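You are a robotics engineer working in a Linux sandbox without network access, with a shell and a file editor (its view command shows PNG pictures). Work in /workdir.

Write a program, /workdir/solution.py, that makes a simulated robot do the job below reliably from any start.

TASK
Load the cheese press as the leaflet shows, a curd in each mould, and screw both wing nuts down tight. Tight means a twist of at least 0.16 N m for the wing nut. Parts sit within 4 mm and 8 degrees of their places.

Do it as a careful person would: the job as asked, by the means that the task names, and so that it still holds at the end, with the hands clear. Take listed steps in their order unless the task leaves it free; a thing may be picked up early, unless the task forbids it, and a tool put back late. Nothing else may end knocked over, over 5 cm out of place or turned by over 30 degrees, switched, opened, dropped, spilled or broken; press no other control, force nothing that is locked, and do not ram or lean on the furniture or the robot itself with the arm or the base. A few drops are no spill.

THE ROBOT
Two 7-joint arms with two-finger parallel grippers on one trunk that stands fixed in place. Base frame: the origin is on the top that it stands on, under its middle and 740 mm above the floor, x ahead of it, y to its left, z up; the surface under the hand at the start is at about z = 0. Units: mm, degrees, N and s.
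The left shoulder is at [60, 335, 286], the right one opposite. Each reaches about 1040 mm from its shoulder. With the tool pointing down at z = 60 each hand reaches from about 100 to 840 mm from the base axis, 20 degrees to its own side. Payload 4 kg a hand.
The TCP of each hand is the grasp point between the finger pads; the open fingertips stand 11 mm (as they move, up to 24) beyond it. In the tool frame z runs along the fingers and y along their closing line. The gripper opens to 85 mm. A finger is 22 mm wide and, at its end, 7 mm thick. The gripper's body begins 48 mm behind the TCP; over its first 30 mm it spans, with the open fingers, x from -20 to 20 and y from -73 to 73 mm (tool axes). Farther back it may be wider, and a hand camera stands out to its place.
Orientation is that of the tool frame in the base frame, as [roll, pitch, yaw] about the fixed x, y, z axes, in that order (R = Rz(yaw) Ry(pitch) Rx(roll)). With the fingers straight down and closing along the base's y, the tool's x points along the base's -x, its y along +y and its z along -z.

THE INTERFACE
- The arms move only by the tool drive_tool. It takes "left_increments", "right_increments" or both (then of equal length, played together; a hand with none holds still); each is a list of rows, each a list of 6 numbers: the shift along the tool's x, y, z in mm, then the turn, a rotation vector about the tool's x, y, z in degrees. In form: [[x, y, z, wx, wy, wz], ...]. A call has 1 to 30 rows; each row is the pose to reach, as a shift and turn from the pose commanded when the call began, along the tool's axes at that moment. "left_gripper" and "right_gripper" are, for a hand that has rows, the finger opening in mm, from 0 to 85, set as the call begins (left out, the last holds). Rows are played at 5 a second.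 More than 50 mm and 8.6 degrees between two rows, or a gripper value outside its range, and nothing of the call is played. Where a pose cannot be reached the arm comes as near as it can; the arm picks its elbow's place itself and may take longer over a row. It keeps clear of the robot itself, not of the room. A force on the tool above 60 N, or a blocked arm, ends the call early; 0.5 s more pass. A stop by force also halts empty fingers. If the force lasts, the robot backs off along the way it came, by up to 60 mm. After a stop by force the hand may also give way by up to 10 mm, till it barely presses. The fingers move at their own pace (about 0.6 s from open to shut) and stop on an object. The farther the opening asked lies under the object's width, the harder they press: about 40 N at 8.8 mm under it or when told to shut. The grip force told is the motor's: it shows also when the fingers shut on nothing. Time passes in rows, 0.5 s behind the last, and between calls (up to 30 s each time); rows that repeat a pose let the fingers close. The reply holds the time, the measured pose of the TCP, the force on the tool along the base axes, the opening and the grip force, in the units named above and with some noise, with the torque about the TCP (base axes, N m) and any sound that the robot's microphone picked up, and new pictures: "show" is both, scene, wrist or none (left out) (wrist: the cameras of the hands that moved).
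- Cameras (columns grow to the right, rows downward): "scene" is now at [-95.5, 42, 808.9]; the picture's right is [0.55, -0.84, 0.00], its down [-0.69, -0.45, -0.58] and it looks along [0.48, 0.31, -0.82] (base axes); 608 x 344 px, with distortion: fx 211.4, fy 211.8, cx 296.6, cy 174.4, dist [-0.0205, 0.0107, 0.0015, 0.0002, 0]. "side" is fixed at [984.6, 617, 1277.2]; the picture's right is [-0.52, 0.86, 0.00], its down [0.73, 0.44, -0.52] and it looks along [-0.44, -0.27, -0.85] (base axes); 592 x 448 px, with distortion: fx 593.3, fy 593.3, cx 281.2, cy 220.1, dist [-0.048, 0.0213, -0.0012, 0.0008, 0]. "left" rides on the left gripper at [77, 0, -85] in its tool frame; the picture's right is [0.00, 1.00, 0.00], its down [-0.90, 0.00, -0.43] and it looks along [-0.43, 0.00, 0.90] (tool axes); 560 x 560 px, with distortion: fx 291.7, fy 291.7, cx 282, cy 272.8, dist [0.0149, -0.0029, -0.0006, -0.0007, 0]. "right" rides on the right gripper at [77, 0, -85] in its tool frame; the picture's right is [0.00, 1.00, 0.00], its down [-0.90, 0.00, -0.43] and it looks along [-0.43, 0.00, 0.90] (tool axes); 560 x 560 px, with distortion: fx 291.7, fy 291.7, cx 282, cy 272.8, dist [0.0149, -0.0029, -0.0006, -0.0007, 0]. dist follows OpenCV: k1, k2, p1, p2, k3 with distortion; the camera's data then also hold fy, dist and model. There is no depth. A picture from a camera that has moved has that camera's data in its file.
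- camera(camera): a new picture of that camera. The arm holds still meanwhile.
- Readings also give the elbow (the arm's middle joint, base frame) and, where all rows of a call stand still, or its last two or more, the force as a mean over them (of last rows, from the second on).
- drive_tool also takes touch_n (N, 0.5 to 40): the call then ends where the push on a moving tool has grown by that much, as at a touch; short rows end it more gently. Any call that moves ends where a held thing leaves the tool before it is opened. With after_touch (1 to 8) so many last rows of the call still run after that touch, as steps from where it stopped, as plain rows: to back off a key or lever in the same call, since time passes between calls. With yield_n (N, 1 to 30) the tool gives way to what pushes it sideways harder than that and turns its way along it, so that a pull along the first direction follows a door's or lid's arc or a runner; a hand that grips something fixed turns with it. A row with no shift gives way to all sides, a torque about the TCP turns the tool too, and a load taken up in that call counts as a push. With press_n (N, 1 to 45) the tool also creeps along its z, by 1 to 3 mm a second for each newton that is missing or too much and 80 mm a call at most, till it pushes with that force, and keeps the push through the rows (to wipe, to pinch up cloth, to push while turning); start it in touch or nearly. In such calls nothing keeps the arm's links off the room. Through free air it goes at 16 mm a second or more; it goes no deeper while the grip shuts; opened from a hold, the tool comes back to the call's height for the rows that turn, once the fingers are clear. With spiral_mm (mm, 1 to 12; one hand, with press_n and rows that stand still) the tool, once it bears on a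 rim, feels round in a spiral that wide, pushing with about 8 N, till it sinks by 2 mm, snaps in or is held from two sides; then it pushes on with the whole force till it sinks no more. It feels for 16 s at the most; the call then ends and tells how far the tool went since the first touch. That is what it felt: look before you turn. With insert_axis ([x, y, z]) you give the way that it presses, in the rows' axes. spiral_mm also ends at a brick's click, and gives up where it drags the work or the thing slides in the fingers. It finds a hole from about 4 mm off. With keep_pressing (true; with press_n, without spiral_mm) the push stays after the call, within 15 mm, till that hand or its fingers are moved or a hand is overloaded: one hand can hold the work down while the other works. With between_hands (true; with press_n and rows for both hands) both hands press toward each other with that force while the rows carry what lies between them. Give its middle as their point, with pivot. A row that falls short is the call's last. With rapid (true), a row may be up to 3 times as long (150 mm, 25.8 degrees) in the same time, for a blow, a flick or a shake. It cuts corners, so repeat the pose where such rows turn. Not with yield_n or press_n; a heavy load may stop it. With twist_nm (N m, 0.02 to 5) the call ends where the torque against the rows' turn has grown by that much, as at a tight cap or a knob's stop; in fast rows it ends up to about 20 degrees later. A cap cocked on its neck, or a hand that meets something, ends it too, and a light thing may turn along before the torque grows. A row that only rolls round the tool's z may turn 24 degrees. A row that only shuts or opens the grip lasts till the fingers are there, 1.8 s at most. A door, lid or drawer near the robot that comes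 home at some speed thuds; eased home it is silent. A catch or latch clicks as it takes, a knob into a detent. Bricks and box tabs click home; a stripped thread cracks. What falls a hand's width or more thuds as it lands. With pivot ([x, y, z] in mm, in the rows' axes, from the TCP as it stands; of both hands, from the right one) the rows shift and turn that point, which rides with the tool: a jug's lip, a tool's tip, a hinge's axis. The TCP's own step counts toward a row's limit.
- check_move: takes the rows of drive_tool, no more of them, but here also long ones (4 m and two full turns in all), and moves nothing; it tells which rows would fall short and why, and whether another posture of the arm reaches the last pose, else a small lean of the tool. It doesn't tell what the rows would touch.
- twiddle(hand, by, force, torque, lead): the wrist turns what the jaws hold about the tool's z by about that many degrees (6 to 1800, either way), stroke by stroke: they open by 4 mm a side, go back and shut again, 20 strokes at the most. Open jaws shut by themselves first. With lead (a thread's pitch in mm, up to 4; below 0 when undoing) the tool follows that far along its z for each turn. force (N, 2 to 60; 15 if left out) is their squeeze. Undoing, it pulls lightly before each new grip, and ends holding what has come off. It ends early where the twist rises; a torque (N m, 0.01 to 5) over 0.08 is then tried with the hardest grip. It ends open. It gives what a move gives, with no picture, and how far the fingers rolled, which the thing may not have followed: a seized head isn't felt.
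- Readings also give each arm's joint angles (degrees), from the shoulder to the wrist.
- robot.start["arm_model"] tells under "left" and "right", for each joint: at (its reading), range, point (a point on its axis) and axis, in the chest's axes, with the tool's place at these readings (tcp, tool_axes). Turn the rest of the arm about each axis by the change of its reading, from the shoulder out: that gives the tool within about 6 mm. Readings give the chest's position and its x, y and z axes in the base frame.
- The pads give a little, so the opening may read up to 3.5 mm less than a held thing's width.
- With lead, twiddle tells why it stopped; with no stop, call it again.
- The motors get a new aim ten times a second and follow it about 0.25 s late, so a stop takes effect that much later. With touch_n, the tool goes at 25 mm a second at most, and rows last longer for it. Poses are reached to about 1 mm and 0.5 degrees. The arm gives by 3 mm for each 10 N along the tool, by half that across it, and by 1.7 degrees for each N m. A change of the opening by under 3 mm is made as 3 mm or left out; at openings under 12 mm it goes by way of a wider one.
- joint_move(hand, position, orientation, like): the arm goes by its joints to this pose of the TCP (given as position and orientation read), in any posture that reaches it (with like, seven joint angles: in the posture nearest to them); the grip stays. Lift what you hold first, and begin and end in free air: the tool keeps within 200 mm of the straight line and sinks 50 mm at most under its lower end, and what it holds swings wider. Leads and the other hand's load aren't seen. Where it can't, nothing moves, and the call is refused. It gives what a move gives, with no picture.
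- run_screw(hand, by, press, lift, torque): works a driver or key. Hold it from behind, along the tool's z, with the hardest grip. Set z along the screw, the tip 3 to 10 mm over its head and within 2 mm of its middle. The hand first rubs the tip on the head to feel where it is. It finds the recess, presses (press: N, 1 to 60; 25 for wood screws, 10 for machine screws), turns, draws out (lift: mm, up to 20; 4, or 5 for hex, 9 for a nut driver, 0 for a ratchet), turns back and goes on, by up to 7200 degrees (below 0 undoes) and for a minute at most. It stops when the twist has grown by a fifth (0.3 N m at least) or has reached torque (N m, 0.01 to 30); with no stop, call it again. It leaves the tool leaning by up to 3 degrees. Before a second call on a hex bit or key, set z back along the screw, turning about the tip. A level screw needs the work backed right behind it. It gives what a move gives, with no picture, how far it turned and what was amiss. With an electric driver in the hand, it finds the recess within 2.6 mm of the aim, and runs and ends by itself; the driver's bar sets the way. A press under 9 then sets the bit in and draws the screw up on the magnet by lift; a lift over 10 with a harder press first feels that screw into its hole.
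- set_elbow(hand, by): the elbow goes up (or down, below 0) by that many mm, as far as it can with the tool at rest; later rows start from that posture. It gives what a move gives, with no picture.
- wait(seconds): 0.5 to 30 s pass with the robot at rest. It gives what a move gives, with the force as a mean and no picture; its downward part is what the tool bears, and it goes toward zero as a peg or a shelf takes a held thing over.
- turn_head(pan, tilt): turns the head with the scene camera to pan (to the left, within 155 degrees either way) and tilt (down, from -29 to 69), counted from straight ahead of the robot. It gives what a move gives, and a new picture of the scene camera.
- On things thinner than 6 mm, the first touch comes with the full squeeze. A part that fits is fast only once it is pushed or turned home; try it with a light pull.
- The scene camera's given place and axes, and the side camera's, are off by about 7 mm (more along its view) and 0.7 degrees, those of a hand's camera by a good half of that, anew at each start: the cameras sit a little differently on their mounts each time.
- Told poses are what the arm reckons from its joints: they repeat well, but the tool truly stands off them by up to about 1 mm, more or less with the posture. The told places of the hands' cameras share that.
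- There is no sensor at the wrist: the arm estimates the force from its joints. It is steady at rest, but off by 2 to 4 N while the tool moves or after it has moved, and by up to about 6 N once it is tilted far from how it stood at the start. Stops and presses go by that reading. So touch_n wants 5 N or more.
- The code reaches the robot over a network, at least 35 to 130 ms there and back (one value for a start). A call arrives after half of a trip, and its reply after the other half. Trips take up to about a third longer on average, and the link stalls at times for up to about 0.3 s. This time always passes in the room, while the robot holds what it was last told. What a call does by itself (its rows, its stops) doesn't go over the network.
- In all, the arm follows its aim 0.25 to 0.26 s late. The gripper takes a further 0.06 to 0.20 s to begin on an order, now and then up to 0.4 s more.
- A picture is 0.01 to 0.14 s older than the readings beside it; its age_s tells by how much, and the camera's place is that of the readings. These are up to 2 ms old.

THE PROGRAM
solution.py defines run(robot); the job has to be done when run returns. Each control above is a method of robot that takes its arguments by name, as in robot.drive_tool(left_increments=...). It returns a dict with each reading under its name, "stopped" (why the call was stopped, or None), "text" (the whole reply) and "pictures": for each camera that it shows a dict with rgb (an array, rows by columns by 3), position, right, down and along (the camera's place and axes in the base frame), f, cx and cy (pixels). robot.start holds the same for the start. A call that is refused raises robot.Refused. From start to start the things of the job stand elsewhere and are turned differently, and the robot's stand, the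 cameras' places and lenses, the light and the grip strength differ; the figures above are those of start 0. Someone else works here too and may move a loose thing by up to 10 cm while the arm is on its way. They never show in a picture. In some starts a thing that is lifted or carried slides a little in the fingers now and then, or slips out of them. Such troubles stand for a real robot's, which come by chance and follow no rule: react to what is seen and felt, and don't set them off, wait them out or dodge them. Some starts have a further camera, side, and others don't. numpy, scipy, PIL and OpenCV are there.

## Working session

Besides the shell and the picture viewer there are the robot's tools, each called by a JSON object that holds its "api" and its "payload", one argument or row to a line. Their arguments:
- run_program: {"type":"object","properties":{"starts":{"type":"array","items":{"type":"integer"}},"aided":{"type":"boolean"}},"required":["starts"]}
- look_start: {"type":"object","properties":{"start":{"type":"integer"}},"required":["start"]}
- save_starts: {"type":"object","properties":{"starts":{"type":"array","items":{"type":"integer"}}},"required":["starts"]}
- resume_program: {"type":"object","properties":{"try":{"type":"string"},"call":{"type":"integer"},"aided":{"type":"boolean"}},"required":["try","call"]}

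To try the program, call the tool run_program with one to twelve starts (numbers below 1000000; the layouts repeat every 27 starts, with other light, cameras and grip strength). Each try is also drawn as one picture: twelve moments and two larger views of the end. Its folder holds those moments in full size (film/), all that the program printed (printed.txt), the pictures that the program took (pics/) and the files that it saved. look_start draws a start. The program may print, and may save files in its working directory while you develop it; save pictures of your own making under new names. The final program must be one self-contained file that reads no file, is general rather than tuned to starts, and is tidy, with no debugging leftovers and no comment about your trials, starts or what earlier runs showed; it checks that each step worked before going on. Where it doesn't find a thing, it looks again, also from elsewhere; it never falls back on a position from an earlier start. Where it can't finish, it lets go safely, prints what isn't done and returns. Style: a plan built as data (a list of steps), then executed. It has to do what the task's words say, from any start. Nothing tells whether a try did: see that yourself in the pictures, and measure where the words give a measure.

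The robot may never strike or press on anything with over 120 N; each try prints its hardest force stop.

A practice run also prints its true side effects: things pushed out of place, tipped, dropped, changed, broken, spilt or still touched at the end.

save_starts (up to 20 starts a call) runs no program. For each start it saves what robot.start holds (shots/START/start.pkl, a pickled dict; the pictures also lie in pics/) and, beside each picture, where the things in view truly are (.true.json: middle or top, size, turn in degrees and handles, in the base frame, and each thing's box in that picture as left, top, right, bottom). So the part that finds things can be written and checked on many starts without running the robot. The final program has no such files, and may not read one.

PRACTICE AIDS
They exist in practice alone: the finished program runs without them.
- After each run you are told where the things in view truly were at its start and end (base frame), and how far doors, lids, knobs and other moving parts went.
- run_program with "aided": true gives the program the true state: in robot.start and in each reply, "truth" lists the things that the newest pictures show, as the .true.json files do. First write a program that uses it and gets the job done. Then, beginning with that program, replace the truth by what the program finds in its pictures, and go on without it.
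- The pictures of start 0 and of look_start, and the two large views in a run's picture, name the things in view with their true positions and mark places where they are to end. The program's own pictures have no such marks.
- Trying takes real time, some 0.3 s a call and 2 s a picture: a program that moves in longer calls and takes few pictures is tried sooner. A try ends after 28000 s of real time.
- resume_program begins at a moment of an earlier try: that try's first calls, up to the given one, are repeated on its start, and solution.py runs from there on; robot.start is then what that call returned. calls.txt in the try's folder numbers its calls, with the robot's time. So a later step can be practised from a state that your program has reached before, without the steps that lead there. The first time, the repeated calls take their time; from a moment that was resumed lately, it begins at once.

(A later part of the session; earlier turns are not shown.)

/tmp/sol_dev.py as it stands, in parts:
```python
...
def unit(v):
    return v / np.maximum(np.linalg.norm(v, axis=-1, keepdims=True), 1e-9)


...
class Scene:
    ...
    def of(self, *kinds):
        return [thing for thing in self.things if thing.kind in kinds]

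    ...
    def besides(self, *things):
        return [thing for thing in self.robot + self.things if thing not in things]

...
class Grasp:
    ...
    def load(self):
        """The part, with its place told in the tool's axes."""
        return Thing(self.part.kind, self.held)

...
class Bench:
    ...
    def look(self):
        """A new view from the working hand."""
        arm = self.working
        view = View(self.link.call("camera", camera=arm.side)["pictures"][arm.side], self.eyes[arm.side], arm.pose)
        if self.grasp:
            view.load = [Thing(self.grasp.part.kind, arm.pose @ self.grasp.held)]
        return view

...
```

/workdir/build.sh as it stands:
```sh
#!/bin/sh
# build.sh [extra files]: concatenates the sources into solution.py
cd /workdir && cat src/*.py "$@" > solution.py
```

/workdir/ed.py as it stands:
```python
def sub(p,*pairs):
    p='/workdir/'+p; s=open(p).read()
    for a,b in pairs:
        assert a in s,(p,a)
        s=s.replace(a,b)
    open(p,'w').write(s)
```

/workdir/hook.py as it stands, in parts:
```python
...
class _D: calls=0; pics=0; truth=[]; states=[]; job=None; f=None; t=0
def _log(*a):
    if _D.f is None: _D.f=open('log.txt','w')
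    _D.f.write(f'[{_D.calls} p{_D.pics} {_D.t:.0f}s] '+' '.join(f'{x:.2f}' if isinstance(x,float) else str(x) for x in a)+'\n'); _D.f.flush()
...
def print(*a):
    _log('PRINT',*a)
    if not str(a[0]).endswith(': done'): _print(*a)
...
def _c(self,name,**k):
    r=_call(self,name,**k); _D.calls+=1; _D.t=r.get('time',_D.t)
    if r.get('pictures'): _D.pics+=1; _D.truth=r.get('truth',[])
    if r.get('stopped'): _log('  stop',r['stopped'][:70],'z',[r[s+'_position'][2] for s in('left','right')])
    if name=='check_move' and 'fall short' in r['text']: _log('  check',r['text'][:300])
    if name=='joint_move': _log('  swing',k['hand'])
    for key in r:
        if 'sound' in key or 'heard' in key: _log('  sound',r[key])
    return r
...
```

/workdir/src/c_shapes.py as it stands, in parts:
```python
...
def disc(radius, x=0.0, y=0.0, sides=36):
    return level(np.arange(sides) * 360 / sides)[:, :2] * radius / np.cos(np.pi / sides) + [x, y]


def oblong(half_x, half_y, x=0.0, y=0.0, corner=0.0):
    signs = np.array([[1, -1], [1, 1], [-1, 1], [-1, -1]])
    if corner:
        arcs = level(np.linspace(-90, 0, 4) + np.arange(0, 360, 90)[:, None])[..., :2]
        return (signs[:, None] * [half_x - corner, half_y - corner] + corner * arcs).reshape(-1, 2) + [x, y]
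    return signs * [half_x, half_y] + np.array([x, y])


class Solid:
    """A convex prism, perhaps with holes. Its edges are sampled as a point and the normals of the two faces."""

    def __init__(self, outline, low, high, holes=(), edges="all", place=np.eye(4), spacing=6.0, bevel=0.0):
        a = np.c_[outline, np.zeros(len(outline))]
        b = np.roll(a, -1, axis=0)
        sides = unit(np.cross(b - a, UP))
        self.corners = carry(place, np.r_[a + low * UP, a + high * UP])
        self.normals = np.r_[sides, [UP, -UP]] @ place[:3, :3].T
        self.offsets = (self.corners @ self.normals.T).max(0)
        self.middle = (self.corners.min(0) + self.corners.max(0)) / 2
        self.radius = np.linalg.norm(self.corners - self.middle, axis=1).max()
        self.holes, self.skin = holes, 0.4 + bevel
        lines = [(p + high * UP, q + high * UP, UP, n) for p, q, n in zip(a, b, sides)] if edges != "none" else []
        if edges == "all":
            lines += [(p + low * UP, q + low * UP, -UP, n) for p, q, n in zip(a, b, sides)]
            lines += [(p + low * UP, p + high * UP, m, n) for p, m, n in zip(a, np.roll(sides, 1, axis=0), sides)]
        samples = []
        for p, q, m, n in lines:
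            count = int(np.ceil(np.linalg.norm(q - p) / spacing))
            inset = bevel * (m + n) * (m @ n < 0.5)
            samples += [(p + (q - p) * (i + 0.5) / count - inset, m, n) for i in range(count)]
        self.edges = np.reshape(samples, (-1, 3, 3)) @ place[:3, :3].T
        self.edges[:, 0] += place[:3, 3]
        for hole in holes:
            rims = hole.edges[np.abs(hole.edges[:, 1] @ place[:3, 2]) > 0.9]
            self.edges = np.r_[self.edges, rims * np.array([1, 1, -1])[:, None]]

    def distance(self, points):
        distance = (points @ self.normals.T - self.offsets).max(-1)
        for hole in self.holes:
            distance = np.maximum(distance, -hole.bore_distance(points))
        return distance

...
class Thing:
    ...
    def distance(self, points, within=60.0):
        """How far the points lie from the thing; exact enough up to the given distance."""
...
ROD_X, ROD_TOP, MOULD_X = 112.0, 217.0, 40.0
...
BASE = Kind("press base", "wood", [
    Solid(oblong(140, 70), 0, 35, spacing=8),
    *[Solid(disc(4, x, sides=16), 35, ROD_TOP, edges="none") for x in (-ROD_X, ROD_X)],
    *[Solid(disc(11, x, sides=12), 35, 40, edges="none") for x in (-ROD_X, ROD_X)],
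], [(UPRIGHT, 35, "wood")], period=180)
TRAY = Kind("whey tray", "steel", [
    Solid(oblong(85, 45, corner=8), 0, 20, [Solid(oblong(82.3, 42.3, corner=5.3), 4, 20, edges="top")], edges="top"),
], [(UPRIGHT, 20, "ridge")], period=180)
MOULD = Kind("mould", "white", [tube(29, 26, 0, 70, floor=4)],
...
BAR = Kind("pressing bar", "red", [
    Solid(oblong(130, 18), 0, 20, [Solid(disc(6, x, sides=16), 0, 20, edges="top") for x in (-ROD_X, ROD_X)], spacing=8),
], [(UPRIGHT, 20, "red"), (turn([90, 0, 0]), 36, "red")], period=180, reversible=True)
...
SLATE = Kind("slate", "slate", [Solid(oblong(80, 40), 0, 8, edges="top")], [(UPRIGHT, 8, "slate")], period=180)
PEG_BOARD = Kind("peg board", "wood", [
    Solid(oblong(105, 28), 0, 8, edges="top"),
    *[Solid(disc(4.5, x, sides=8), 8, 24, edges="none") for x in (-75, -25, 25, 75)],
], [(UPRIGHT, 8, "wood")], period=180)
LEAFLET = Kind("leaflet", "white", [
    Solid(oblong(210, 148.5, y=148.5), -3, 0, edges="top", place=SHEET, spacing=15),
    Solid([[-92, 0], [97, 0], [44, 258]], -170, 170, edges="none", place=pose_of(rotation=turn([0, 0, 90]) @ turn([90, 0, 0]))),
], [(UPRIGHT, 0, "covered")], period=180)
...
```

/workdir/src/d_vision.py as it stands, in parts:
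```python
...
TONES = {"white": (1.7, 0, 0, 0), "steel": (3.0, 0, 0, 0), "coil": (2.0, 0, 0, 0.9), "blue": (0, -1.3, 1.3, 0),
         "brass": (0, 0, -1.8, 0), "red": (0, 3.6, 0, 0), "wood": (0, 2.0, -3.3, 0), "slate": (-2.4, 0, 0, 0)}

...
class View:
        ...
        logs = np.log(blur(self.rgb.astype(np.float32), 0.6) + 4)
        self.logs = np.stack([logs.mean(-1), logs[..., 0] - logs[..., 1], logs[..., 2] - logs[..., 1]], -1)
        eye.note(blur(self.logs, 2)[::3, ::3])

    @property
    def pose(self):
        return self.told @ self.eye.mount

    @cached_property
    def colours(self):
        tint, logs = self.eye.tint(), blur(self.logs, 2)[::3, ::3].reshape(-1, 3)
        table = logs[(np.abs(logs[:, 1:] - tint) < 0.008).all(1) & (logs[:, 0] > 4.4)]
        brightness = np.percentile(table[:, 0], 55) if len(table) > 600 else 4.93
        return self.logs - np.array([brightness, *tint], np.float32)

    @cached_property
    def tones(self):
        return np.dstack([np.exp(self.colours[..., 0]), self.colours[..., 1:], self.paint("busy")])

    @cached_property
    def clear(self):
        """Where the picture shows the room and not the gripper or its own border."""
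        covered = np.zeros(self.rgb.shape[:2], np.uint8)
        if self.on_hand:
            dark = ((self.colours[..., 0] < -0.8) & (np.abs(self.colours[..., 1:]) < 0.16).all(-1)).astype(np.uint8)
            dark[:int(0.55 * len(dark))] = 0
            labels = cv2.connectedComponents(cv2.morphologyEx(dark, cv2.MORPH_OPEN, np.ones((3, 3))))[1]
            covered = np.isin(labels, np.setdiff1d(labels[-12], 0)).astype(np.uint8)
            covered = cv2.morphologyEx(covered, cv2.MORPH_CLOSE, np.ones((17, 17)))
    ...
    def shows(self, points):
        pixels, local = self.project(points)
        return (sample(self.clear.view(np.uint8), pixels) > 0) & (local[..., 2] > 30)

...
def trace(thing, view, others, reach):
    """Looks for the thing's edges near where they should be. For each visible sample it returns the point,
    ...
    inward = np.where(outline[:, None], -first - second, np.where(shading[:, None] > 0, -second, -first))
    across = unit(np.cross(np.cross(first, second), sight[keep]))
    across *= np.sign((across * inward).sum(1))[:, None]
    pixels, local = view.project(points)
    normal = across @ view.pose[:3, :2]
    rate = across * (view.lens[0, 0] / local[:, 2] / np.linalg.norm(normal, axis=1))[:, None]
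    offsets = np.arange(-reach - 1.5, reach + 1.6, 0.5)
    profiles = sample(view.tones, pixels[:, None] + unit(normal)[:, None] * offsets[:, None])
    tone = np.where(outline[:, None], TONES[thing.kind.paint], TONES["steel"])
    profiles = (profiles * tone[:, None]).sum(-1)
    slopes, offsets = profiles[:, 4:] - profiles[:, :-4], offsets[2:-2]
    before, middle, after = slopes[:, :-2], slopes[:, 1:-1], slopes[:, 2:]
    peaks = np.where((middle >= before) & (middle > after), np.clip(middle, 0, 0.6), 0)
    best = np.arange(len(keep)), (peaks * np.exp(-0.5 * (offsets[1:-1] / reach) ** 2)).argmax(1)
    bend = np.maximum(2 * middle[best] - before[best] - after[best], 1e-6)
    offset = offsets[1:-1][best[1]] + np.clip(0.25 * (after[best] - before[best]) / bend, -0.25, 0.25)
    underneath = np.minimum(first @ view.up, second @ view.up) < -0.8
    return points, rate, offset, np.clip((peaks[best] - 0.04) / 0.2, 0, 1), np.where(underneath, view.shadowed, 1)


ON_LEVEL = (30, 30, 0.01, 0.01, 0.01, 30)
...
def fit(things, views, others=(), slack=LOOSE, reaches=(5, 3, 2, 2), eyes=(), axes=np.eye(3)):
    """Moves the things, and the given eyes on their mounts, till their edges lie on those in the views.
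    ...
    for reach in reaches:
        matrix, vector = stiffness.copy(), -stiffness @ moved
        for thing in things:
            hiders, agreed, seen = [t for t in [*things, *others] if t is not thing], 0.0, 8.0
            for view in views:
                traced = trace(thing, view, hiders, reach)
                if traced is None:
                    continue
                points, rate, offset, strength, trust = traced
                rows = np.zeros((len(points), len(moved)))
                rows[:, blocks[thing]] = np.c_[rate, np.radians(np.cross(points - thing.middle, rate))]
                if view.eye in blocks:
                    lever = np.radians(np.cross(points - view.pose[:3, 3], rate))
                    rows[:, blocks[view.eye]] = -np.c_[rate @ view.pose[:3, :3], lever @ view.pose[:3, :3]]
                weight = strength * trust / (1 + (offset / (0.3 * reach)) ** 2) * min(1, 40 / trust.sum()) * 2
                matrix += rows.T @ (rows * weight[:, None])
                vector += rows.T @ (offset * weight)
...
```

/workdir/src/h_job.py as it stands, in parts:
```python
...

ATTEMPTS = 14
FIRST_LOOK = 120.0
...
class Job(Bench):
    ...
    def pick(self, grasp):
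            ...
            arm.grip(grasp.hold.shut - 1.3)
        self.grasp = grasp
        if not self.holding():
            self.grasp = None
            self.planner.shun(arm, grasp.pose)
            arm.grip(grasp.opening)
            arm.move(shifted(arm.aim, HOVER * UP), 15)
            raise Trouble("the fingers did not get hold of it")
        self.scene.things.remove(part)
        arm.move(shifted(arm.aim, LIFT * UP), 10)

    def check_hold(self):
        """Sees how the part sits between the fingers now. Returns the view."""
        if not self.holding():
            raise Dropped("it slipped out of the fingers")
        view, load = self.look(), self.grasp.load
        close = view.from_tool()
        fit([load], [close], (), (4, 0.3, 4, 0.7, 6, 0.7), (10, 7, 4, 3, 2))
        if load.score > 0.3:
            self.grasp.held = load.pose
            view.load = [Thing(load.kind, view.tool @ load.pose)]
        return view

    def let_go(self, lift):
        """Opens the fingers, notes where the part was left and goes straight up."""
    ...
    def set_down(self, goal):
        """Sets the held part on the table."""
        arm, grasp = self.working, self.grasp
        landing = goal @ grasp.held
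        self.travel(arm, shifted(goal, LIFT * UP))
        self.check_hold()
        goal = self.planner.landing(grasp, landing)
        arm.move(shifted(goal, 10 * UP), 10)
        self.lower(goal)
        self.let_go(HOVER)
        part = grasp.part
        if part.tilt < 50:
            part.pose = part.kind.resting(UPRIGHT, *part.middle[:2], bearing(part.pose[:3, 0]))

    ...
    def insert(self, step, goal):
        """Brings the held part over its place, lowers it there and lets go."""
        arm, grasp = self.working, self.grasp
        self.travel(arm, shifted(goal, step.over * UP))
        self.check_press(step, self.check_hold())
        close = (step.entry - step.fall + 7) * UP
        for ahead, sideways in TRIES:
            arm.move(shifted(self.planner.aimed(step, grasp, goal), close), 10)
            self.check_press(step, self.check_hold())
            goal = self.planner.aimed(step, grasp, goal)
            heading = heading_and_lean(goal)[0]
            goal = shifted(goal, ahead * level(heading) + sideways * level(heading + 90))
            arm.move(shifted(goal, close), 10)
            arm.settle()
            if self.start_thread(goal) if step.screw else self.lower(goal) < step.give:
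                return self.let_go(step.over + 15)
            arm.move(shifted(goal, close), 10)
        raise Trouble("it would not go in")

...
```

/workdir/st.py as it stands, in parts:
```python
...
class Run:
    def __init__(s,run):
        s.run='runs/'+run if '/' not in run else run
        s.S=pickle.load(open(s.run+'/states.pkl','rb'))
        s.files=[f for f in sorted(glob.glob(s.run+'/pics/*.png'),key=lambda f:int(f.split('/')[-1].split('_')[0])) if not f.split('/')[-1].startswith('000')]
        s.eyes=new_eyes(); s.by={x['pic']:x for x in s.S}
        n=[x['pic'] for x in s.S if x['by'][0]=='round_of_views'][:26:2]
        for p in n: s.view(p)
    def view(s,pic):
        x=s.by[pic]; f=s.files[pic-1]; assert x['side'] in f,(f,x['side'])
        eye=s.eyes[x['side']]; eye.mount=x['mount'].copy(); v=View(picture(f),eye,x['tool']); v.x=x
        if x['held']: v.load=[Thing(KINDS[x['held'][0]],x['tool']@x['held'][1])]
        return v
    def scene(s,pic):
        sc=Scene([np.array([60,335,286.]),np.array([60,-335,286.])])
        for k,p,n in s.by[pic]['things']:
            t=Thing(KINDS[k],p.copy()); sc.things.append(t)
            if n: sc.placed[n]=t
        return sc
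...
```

View /workdir/v/a.png

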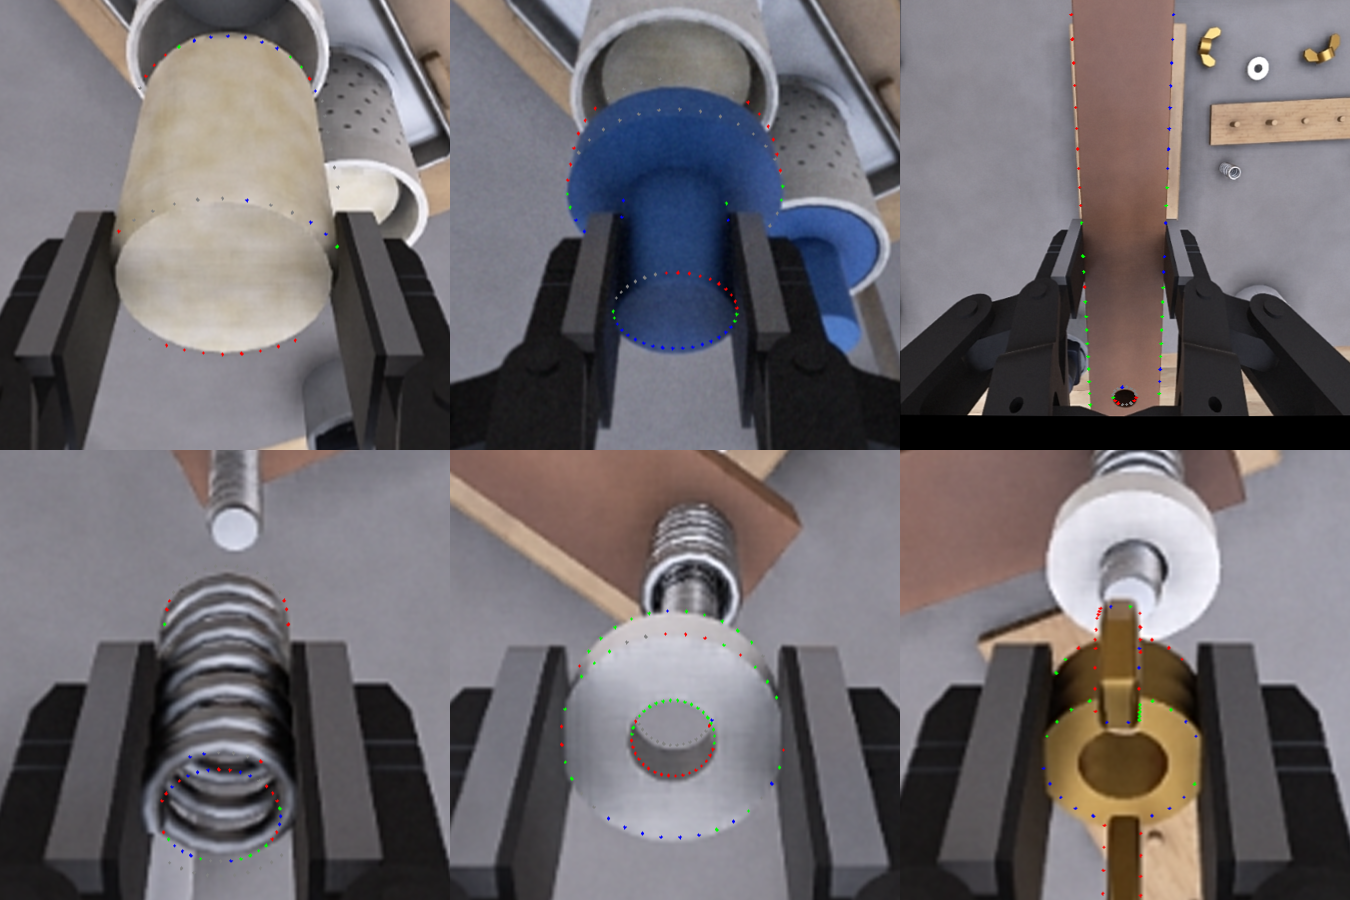

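```bash
cd /workdir && python - <<'E'
from ed import sub
sub('src/c_shapes.py',
("place=np.eye(4), spacing=6.0, bevel=0.0):","place=np.eye(4), spacing=6.0, bevel=0.0, paint=None):"),
("self.holes, self.skin = holes, 0.4 + bevel","self.holes, self.skin, self.paint = holes, 0.4 + bevel, paint"),
('''    @cached_property
    def edges(self):
        edges = np.concatenate([solid.edges for solid in self.solids])
        joined = sum(solid.distance(edges[:, 0]) < 0.2 for solid in self.solids)
        return edges[joined < 2]
''','''    @cached_property
    def exposed(self):
        points = np.concatenate([solid.edges[:, 0] for solid in self.solids])
        return sum(solid.distance(points) < 0.2 for solid in self.solids) < 2

    @cached_property
    def edges(self):
        return np.concatenate([solid.edges for solid in self.solids])[self.exposed]

    @cached_property
    def edge_tones(self):
        return np.array([TONES[solid.paint or self.paint] for solid in self.solids for _ in solid.edges])[self.exposed]
'''),
('''*[Solid(disc(11, x, sides=12), 35, 40, edges="none") for''','''*[Solid(disc(11, x, sides=24), 35, 40, edges="top", paint="bare") for'''))
sub('src/d_vision.py',
('"slate": (-2.4, 0, 0, 0)}','"slate": (-2.4, 0, 0, 0),\n         "bare": (1.0, -1.5, 2.0, 0)}'),
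("np.where(outline[:, None], TONES[thing.kind.paint], TONES[\"steel\"])","np.where(outline[:, None], thing.kind.edge_tones[keep], TONES[\"steel\"])"),
("np.where(underneath, view.shadowed, 1)\n","np.where(underneath, view.shadowed, 1), keep\n"),
("points, rate, offset, strength, trust = traced","points, rate, offset, strength, trust, _ = traced"))
E
cat > cal1.py <<'E'
from st import *
from collections import defaultdict
acc=defaultdict(list)
for run in sys.argv[1:]:
    r=Run(run); first=min(x['pic'] for x in r.S if x['by'][0]!='round_of_views')
    V={p:r.view(p) for p in r.by if p<first+75}
    for v in V.values(): pass
    sc=r.scene(first)
    for th in sc.things:
        if th.kind in(LEAFLET,SLATE,PEG_BOARD) or th.tilt>3: continue
        ps=[]
        for p,v in V.items():
            if p>=first:
                same=[t for t in r.scene(p).of(th.kind) if np.linalg.norm(t.middle-th.middle)<(3 if th.kind is not BASE else 2.5)]
                if not same or (th.kind is BASE and p>first+36): continue
            if v.shows(th.corners).any(): ps.append(p)
        oth=lambda p:[t for t in (r.scene(p) if p>=first else sc).besides() if np.linalg.norm(t.middle-th.middle)>4 or t.kind is not th.kind]
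        fit([th],[V[p] for p in ps if p<first],sc.besides(th),ON_LEVEL,(2,2))
        for p in ps:
            v=V[p]; tr=trace(th,v,oth(p),3)
            if tr is None: continue
            pts,rate,off,st,trust,keep=tr; e=th.kind.edges[keep]; sight=unit(v.pose[:3,3]-pts); R=th.pose[:3,:3]
            f1=((e[:,1]@R.T)*sight).sum(1)>0; f2=((e[:,2]@R.T)*sight).sum(1)>0
            for i in np.flatnonzero(st>.6):
                z=round(e[i,0,2]); vert=abs(e[i,1,2])<.5 and abs(e[i,2,2])<.5
                inner=(e[i,2,:2]@(e[i,0,:2]-([np.sign(e[i,0,0])*112,0] if th.kind in(BAR,BASE) and abs(abs(e[i,0,0])-112)<12 and abs(e[i,0,1])<12 else 0)))<0
                hole=th.kind is BAR and inner
                key=(th.kind.name,'side' if vert else z,'in' if inner else 'out','crease' if f1[i] and f2[i] else 'outline')
                acc[key].append((np.linalg.norm(rate[i]),off[i],abs(sight[i,2])))
for k in sorted(acc,key=str):
    a=np.array(acc[k])
    if len(a)<40: continue
    far,near=a[a[:,0]<1.1],a[a[:,0]>1.3]
    f=lambda b:f'{len(b):5d} {np.median(b[:,1]):5.2f}px {np.median(b[:,1]/b[:,0]):5.2f}mm iqr {np.subtract(*np.percentile(b[:,1]/b[:,0],[75,25])):.2f}' if len(b)>10 else ' '*30
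    print(f'{str(k):48s}',f(far),'|',f(near))
E
python cal1.py 020_start2 020_start10
```

```text
('curd', 'side', 'out', 'outline')                 683  0.12px  0.16mm iqr 0.57 |   242 -0.10px -0.05mm iqr 0.59
('curd', 1, 'out', 'outline')                      326 -0.04px -0.05mm iqr 1.14 |   116 -0.71px -0.40mm iqr 0.56
('curd', 53, 'out', 'crease')                      554  0.61px  0.73mm iqr 1.32 |   251  1.80px  1.11mm iqr 1.15
('curd', 53, 'out', 'outline')                     618 -0.10px -0.12mm iqr 0.44 |   258 -0.24px -0.15mm iqr 0.56
('follower', 'side', 'out', 'outline')             722  0.33px  0.43mm iqr 0.97 |   145  0.60px  0.37mm iqr 1.20
('follower', 0, 'out', 'outline')                 1104  1.24px  1.54mm iqr 0.97 |   166  1.40px  0.89mm iqr 0.57
('follower', 12, 'out', 'crease')                  945  0.12px  0.14mm iqr 0.52 |   206  0.12px  0.07mm iqr 0.42
('follower', 12, 'out', 'outline')                 855  0.11px  0.14mm iqr 0.60 |   160 -0.03px -0.02mm iqr 0.77
('follower', 44, 'out', 'crease')                  758  0.09px  0.11mm iqr 0.71 |   338  0.17px  0.10mm iqr 0.55
('follower', 44, 'out', 'outline')                 800  0.22px  0.27mm iqr 0.59 |   317  0.21px  0.14mm iqr 0.57
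('mould', 'side', 'out', 'outline')                800 -0.06px -0.08mm iqr 0.53 |   145 -0.18px -0.13mm iqr 0.59
('mould', 0, 'out', 'outline')                     356  0.48px  0.66mm iqr 2.07 |    59  0.65px  0.43mm iqr 0.64
('mould', 70, 'in', 'crease')                      468 -0.42px -0.51mm iqr 0.49 |   180 -0.14px -0.10mm iqr 0.36
('mould', 70, 'in', 'outline')                     483 -0.42px -0.50mm iqr 0.47 |   169 -0.32px -0.20mm iqr 0.36
('mould', 70, 'out', 'crease')                     480 -0.40px -0.48mm iqr 0.60 |   168 -0.09px -0.06mm iqr 0.40
('mould', 70, 'out', 'outline')                    463 -0.30px -0.35mm iqr 0.54 |   174 -0.17px -0.11mm iqr 0.36
('press base', 'side', 'out', 'outline')           205  1.14px  1.51mm iqr 1.02 |    20  1.97px  1.26mm iqr 0.57
('press base', 0, 'out', 'outline')                917  1.39px  1.84mm iqr 1.78 |    95  1.82px  1.25mm iqr 1.92
('press base', 35, 'out', 'crease')                810  0.21px  0.27mm iqr 0.65 |   189  0.28px  0.17mm iqr 0.51
('press base', 35, 'out', 'outline')              1737  0.12px  0.13mm iqr 0.99 |  1750  0.40px  0.24mm iqr 0.97
('press base', 40, 'out', 'crease')                421 -0.40px -0.51mm iqr 0.69 |   499 -1.02px -0.56mm iqr 0.64
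('press base', 40, 'out', 'outline')               400  0.39px  0.48mm iqr 0.87 |   322  0.91px  0.55mm iqr 0.98
('pressing bar', 'side', 'out', 'outline')          87  0.88px  1.22mm iqr 0.82 |    29  1.30px  0.75mm iqr 1.10
('pressing bar', 0, 'out', 'outline')              607  0.91px  1.31mm iqr 0.70 |    77  1.64px  1.10mm iqr 0.50
('pressing bar', 20, 'in', 'crease')               262 -0.16px -0.23mm iqr 0.64 |    85  0.47px  0.35mm iqr 0.73
('pressing bar', 20, 'in', 'outline')              102 -2.88px -3.77mm iqr 0.96 |    27 -2.20px -1.06mm iqr 1.24
('pressing bar', 20, 'out', 'crease')              525  0.03px  0.04mm iqr 0.51 |   109  1.15px  0.70mm iqr 0.38
('pressing bar', 20, 'out', 'outline')             577  0.06px  0.08mm iqr 0.59 |   213 -0.65px -0.43mm iqr 2.06
('spring', 'side', 'out', 'outline')               892  0.90px  1.22mm iqr 1.95 |   327  0.79px  0.49mm iqr 1.34
('spring', 0, 'in', 'outline')                      43  1.58px  1.89mm iqr 1.01 |                               
('spring', 0, 'out', 'outline')                   1296  1.71px  2.32mm iqr 1.32 |   213  1.98px  1.30mm iqr 1.13
('spring', 40, 'in', 'crease')                    1029 -0.91px -1.11mm iqr 1.36 |   434 -0.49px -0.30mm iqr 1.09
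('spring', 40, 'in', 'outline')                    963 -0.19px -0.24mm iqr 1.14 |   463  0.13px  0.08mm iqr 1.11
('spring', 40, 'out', 'crease')                    868 -0.76px -0.92mm iqr 1.18 |   470  0.07px  0.05mm iqr 1.29
('spring', 40, 'out', 'outline')                   911 -0.14px -0.19mm iqr 1.14 |   436  0.72px  0.45mm iqr 0.77
('washer', 'side', 'out', 'outline')               416  0.15px  0.22mm iqr 0.82 |    68  0.46px  0.33mm iqr 0.90
('washer', 0, 'in', 'outline')                     724  1.92px  2.50mm iqr 2.43 |   105  0.72px  0.42mm iqr 0.69
('washer', 0, 'out', 'outline')                    995  2.17px  2.86mm iqr 1.78 |   110  1.83px  1.23mm iqr 1.32
('washer', 8, 'in', 'crease')                     1814 -0.08px -0.11mm iqr 0.44 |   321  0.19px  0.13mm iqr 0.43
('washer', 8, 'in', 'outline')                    1850 -0.22px -0.28mm iqr 0.45 |   372 -0.05px -0.04mm iqr 0.60
('washer', 8, 'out', 'crease')                    1826 -0.10px -0.12mm iqr 0.46 |   411 -0.12px -0.08mm iqr 0.55
('washer', 8, 'out', 'outline')                   1773 -0.17px -0.21mm iqr 0.40 |   309 -0.25px -0.17mm iqr 0.56
('whey tray', 20, 'in', 'crease')                  854 -0.50px -0.67mm iqr 0.80 |   196  0.30px  0.16mm iqr 0.31
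('whey tray', 20, 'in', 'outline')                 566 -0.23px -0.30mm iqr 0.63 |    39  0.13px  0.08mm iqr 0.20
('whey tray', 20, 'out', 'crease')                 733 -0.18px -0.23mm iqr 0.92 |                               
('whey tray', 20, 'out', 'outline')                742 -0.08px -0.10mm iqr 0.76 |   238  1.15px  0.69mm iqr 0.26
```

```bash
cd /workdir && python - <<'E'
from ed import sub
sub('src/c_shapes.py',
('Solid(oblong(140, 70), 0, 35, spacing=8)','Solid(oblong(140, 70), 0, 35, spacing=8, bevel=0.3)'),
('sides=24), 35, 40, edges="top"','sides=24), 35, 39, edges="top"'),
('4, 20, edges="top")], edges="top"),','4, 20, edges="top")],\n          edges="top", bevel=0.4),'),
('for x in (-ROD_X, ROD_X)], spacing=8),','for x in (-ROD_X, ROD_X)],\n          spacing=8, bevel=0.3),'))
sub('src/h_job.py',
("        if load.score > 0.3:\n","        if load.score > 3:\n"),
("        self.scene.things.remove(part)\n","        self.scene.things.remove(part)\n        self.reference = self.look()\n"),
("ATTEMPTS = 14","ATTEMPTS = 7"),
("                return self.let_go(step.over + 15)","                self.check_hold()\n                return self.let_go(step.over + 15)"))
sub('hook.py',("if name=='joint_move': _log('  swing',k['hand'])","pass"),
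("    return v\nBench.look=_l","    pickle.dump(_D.states,open('states.pkl','wb')) if _D.pics%25==0 else 0\n    return v\nBench.look=_l"))
E
./build.sh hook.py
```

```text
(no output)
```

{"api": "run_program", "payload": {
  "starts": [1,3,4,7],
  "aided": true
}}

```text
start 1: the program ran to its end; ended at 1344 s after 858 calls; force stops 0; side effects: none; picture: runs/021_start1/film.png
truly, at the start (base frame, mm): cheese press base middle [315.0, -86.0, 109.0], turned -99.0 degrees; whey tray middle [134.0, 163.0, 10.0], turned -109.0 degrees; pressing bar middle [226.0, -404.0, 10.0], turned -99.0 degrees; cheese mould middle [285.0, 444.0, 35.0], turned 37.0 degrees; fresh curd middle [413.0, 177.0, 27.0], turned -156.0 degrees; cheese follower middle [406.0, 434.0, 22.0], turned -20.0 degrees; coil spring middle [358.0, -315.0, 20.0], turned -120.0 degrees; thick washer middle [148.0, -190.0, 4.0], turned -13.0 degrees; cheese mould middle [456.0, -1.0, 35.0], turned 14.0 degrees; fresh curd middle [531.0, -89.0, 27.0], turned 27.0 degrees; cheese follower middle [613.0, 6.0, 22.0], turned 99.0 degrees; coil spring middle [276.0, -525.0, 9.0], turned -29.0 degrees; thick washer middle [162.0, -258.0, 4.0], turned 14.0 degrees; wing nut middle [419.0, -305.0, 10.0], turned -133.0 degrees; wing nut middle [419.0, -221.0, 10.0], turned -111.0 degrees; leaflet middle [562.0, -422.0, 133.0], turned -98.0 degrees
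truly, at the end (base frame, mm): cheese press base middle [328.0, -85.0, 109.0], turned -106.0 degrees; whey tray middle [329.0, -84.0, 45.0], turned -106.0 degrees; pressing bar middle [329.0, -85.0, 151.0], turned -106.0 degrees; cheese mould middle [341.0, -46.0, 74.0], turned -51.0 degrees; fresh curd middle [341.0, -46.0, 70.0], turned -175.0 degrees; cheese follower middle [341.0, -46.0, 119.0], turned -95.0 degrees; coil spring middle [298.0, -192.0, 181.0], turned -112.0 degrees; thick washer middle [297.0, -192.0, 205.0], turned -1.0 degrees; cheese mould middle [320.0, -123.0, 74.0], turned -16.0 degrees; fresh curd middle [320.0, -122.0, 70.0], turned 3.0 degrees; cheese follower middle [319.0, -123.0, 119.0], turned 61.0 degrees; coil spring middle [360.0, 24.0, 181.0], turned 108.0 degrees; thick washer middle [359.0, 23.0, 205.0], turned 35.0 degrees; wing nut middle [359.0, 23.0, 221.0], turned 116.0 degrees; wing nut middle [298.0, -193.0, 221.0], turned -82.0 degrees; peg board middle [300.0, -387.0, 12.0], turned -98.0 degrees
tray: stopped in row 16 (right hand): the held thing left the tool; the commanded pose is now the measured one
The press is loaded and both wing nuts are tight.

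start 3: the program ran to its end; ended at 831 s after 591 calls; force stops 0; side effects: none; picture: runs/021_start3/film.png
truly, at the start (base frame, mm): cheese press base middle [318.0, 122.0, 109.0], turned 77.0 degrees; whey tray middle [281.0, 419.0, 10.0], turned -92.0 degrees; pressing bar middle [254.0, -272.0, 10.0], turned 85.0 degrees; cheese mould middle [322.0, 632.0, 35.0], turned -84.0 degrees; fresh curd middle [161.0, 350.0, 27.0], turned 154.0 degrees; cheese follower middle [514.0, 206.0, 22.0], turned 15.0 degrees; coil spring middle [120.0, -111.0, 20.0], turned -51.0 degrees; thick washer middle [57.0, -92.0, 4.0], turned 3.0 degrees; cheese mould middle [387.0, 482.0, 35.0], turned -109.0 degrees; fresh curd middle [591.0, 444.0, 27.0], turned -145.0 degrees; cheese follower middle [381.0, 367.0, 22.0], turned -68.0 degrees; coil spring middle [400.0, -290.0, 20.0], turned -137.0 degrees; thick washer middle [88.0, -7.0, 4.0], turned -122.0 degrees; wing nut middle [457.0, 119.0, 10.0], turned 62.0 degrees; wing nut middle [248.0, -72.0, 10.0], turned -101.0 degrees; slate board middle [486.0, 433.0, 4.0], turned -90.0 degrees
truly, at the end (base frame, mm): cheese press base middle [318.0, 122.0, 109.0], turned 77.0 degrees; whey tray middle [318.0, 121.0, 45.0], turned -103.0 degrees; pressing bar middle [318.0, 123.0, 151.0], turned 77.0 degrees; cheese mould middle [308.0, 83.0, 74.0], turned -177.0 degrees; fresh curd middle [328.0, 160.0, 70.0], turned 129.0 degrees; cheese follower middle [308.0, 83.0, 119.0], turned -17.0 degrees; coil spring middle [342.0, 232.0, 181.0], turned 22.0 degrees; thick washer middle [343.0, 231.0, 205.0], turned 81.0 degrees; cheese mould middle [327.0, 161.0, 74.0], turned -166.0 degrees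; fresh curd middle [307.0, 82.0, 70.0], turned 157.0 degrees; cheese follower middle [327.0, 161.0, 119.0], turned -109.0 degrees; coil spring middle [294.0, 11.0, 181.0], turned -90.0 degrees; thick washer middle [293.0, 12.0, 205.0], turned -146.0 degrees; wing nut middle [457.0, 119.0, 10.0], turned 62.0 degrees; wing nut middle [156.0, -217.0, 8.0], turned -77.0 degrees; slate board middle [486.0, 433.0, 4.0], turned -90.0 degrees
bar: it lies otherwise than was thought
bar: it would not go in
bar: it lies otherwise than was thought
first wing nut: stopped in row 15 (left hand): the arm was blocked (upper arm on something outside); the commanded pose is now the measured one
Stopped: stopped in row 3 (left hand): the arm was blocked (upper arm on something outside); the commanded pose is now the measured one. Not done: first wing nut, second wing nut.

start 4: the program ran to its end; ended at 1444 s after 961 calls; force stops 0; side effects: none; picture: runs/021_start4/film.png
truly, at the start (base frame, mm): cheese press base middle [285.0, 55.0, 109.0], turned -101.0 degrees; whey tray middle [283.0, 457.0, 10.0], turned 81.0 degrees; pressing bar middle [31.0, -127.0, 10.0], turned 178.0 degrees; cheese mould middle [429.0, 431.0, 35.0], turned 39.0 degrees; fresh curd middle [466.0, 105.0, 27.0], turned -57.0 degrees; cheese follower middle [572.0, 59.0, 22.0], turned 172.0 degrees; coil spring middle [167.0, 58.0, 20.0], turned -8.0 degrees; thick washer middle [289.0, -423.0, 4.0], turned 92.0 degrees; cheese mould middle [370.0, 272.0, 35.0], turned -105.0 degrees; fresh curd middle [281.0, 308.0, 27.0], turned 42.0 degrees; cheese follower middle [432.0, -8.0, 22.0], turned 139.0 degrees; coil spring middle [292.0, -274.0, 20.0], turned 33.0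 degrees; thick washer middle [250.0, -210.0, 8.0], turned -119.0 degrees; wing nut middle [367.0, -95.0, 10.0], turned -111.0 degrees; wing nut middle [329.0, -160.0, 10.0], turned 39.0 degrees; slate board middle [506.0, 308.0, 4.0], turned -103.0 degrees
truly, at the end (base frame, mm): cheese press base middle [309.0, 51.0, 109.0], turned -115.0 degrees; whey tray middle [308.0, 51.0, 45.0], turned 65.0 degrees; pressing bar middle [309.0, 51.0, 151.0], turned -115.0 degrees; cheese mould middle [323.0, 88.0, 74.0], turned -15.0 degrees; fresh curd middle [292.0, 16.0, 70.0], turned -93.0 degrees; cheese follower middle [323.0, 88.0, 119.0], turned -176.0 degrees; coil spring middle [357.0, 153.0, 181.0], turned 5.0 degrees; thick washer middle [356.0, 153.0, 205.0], turned 102.0 degrees; cheese mould middle [291.0, 16.0, 74.0], turned -164.0 degrees; fresh curd middle [322.0, 88.0, 70.0], turned 14.0 degrees; cheese follower middle [291.0, 16.0, 119.0], turned 139.0 degrees; coil spring middle [262.0, -51.0, 181.0], turned 42.0 degrees; thick washer middle [262.0, -50.0, 205.0], turned -134.0 degrees; wing nut middle [356.0, 153.0, 221.0], turned -75.0 degrees; wing nut middle [262.0, -51.0, 221.0], turned -71.0 degrees; leaflet middle [479.0, -314.0, 133.0], turned -99.0 degrees
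tray: it would not go in
tray: stopped in row 4 (left hand): the held thing left the tool; the commanded pose is now the measured one
looking for the mould
second mould: it was not where it had been
second curd: stopped in row 8 (right hand): the held thing left the tool; the commanded pose is now the measured one
The press is loaded and both wing nuts are tight.

start 7: the program ran to its end; ended at 1254 s after 853 calls; force stops 0; side effects: none; picture: runs/021_start7/film.png
truly, at the start (base frame, mm): cheese press base middle [552.0, -160.0, 109.0], turned -164.0 degrees; whey tray middle [182.0, -161.0, 10.0], turned 64.0 degrees; pressing bar middle [804.0, -233.0, 10.0], turned 74.0 degrees; cheese mould middle [86.0, 144.0, 35.0], turned 148.0 degrees; fresh curd middle [377.0, 29.0, 27.0], turned 106.0 degrees; cheese follower middle [366.0, 276.0, 22.0], turned 116.0 degrees; coil spring middle [554.0, 119.0, 20.0], turned -32.0 degrees; thick washer middle [885.0, 83.0, 4.0], turned 2.0 degrees; cheese mould middle [219.0, 43.0, 35.0], turned -128.0 degrees; fresh curd middle [275.0, 330.0, 27.0], turned 164.0 degrees; cheese follower middle [472.0, 64.0, 22.0], turned 85.0 degrees; coil spring middle [521.0, 197.0, 20.0], turned 83.0 degrees; thick washer middle [619.0, 25.0, 4.0], turned -51.0 degrees; wing nut middle [771.0, 127.0, 10.0], turned -19.0 degrees; wing nut middle [781.0, 70.0, 10.0], turned 1.0 degrees; slate board middle [231.0, 146.0, 4.0], turned -2.0 degrees
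truly, at the end (base frame, mm): cheese press base middle [558.0, -172.0, 109.0], turned -174.0 degrees; whey tray middle [558.0, -171.0, 45.0], turned -174.0 degrees; pressing bar middle [427.0, -73.0, 10.0], turned 43.0 degrees; cheese mould middle [518.0, -174.0, 74.0], turned 101.0 degrees; fresh curd middle [599.0, -165.0, 70.0], turned 67.0 degrees; cheese follower middle [518.0, -174.0, 119.0], turned 59.0 degrees; coil spring middle [447.0, -184.0, 57.0], turned 2.0 degrees; thick washer middle [669.0, -161.0, 81.0], turned 0.0 degrees; cheese mould middle [599.0, -166.0, 74.0], turned 145.0 degrees; fresh curd middle [517.0, -174.0, 70.0], turned 125.0 degrees; cheese follower middle [599.0, -166.0, 119.0], turned 48.0 degrees; coil spring middle [669.0, -161.0, 57.0], turned 47.0 degrees; thick washer middle [447.0, -184.0, 81.0], turned -71.0 degrees; wing nut middle [446.0, -184.0, 221.0], turned 80.0 degrees; wing nut middle [669.0, -160.0, 221.0], turned 79.0 degrees
looking for the mould
first mould: it was not where it had been
second mould: it would not go in
second curd: the fingers did not get hold of it
looking for the wing nut
second wing nut: it was not where it had been
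second wing nut: it lies otherwise than was thought
The press is loaded and both wing nuts are tight.
```

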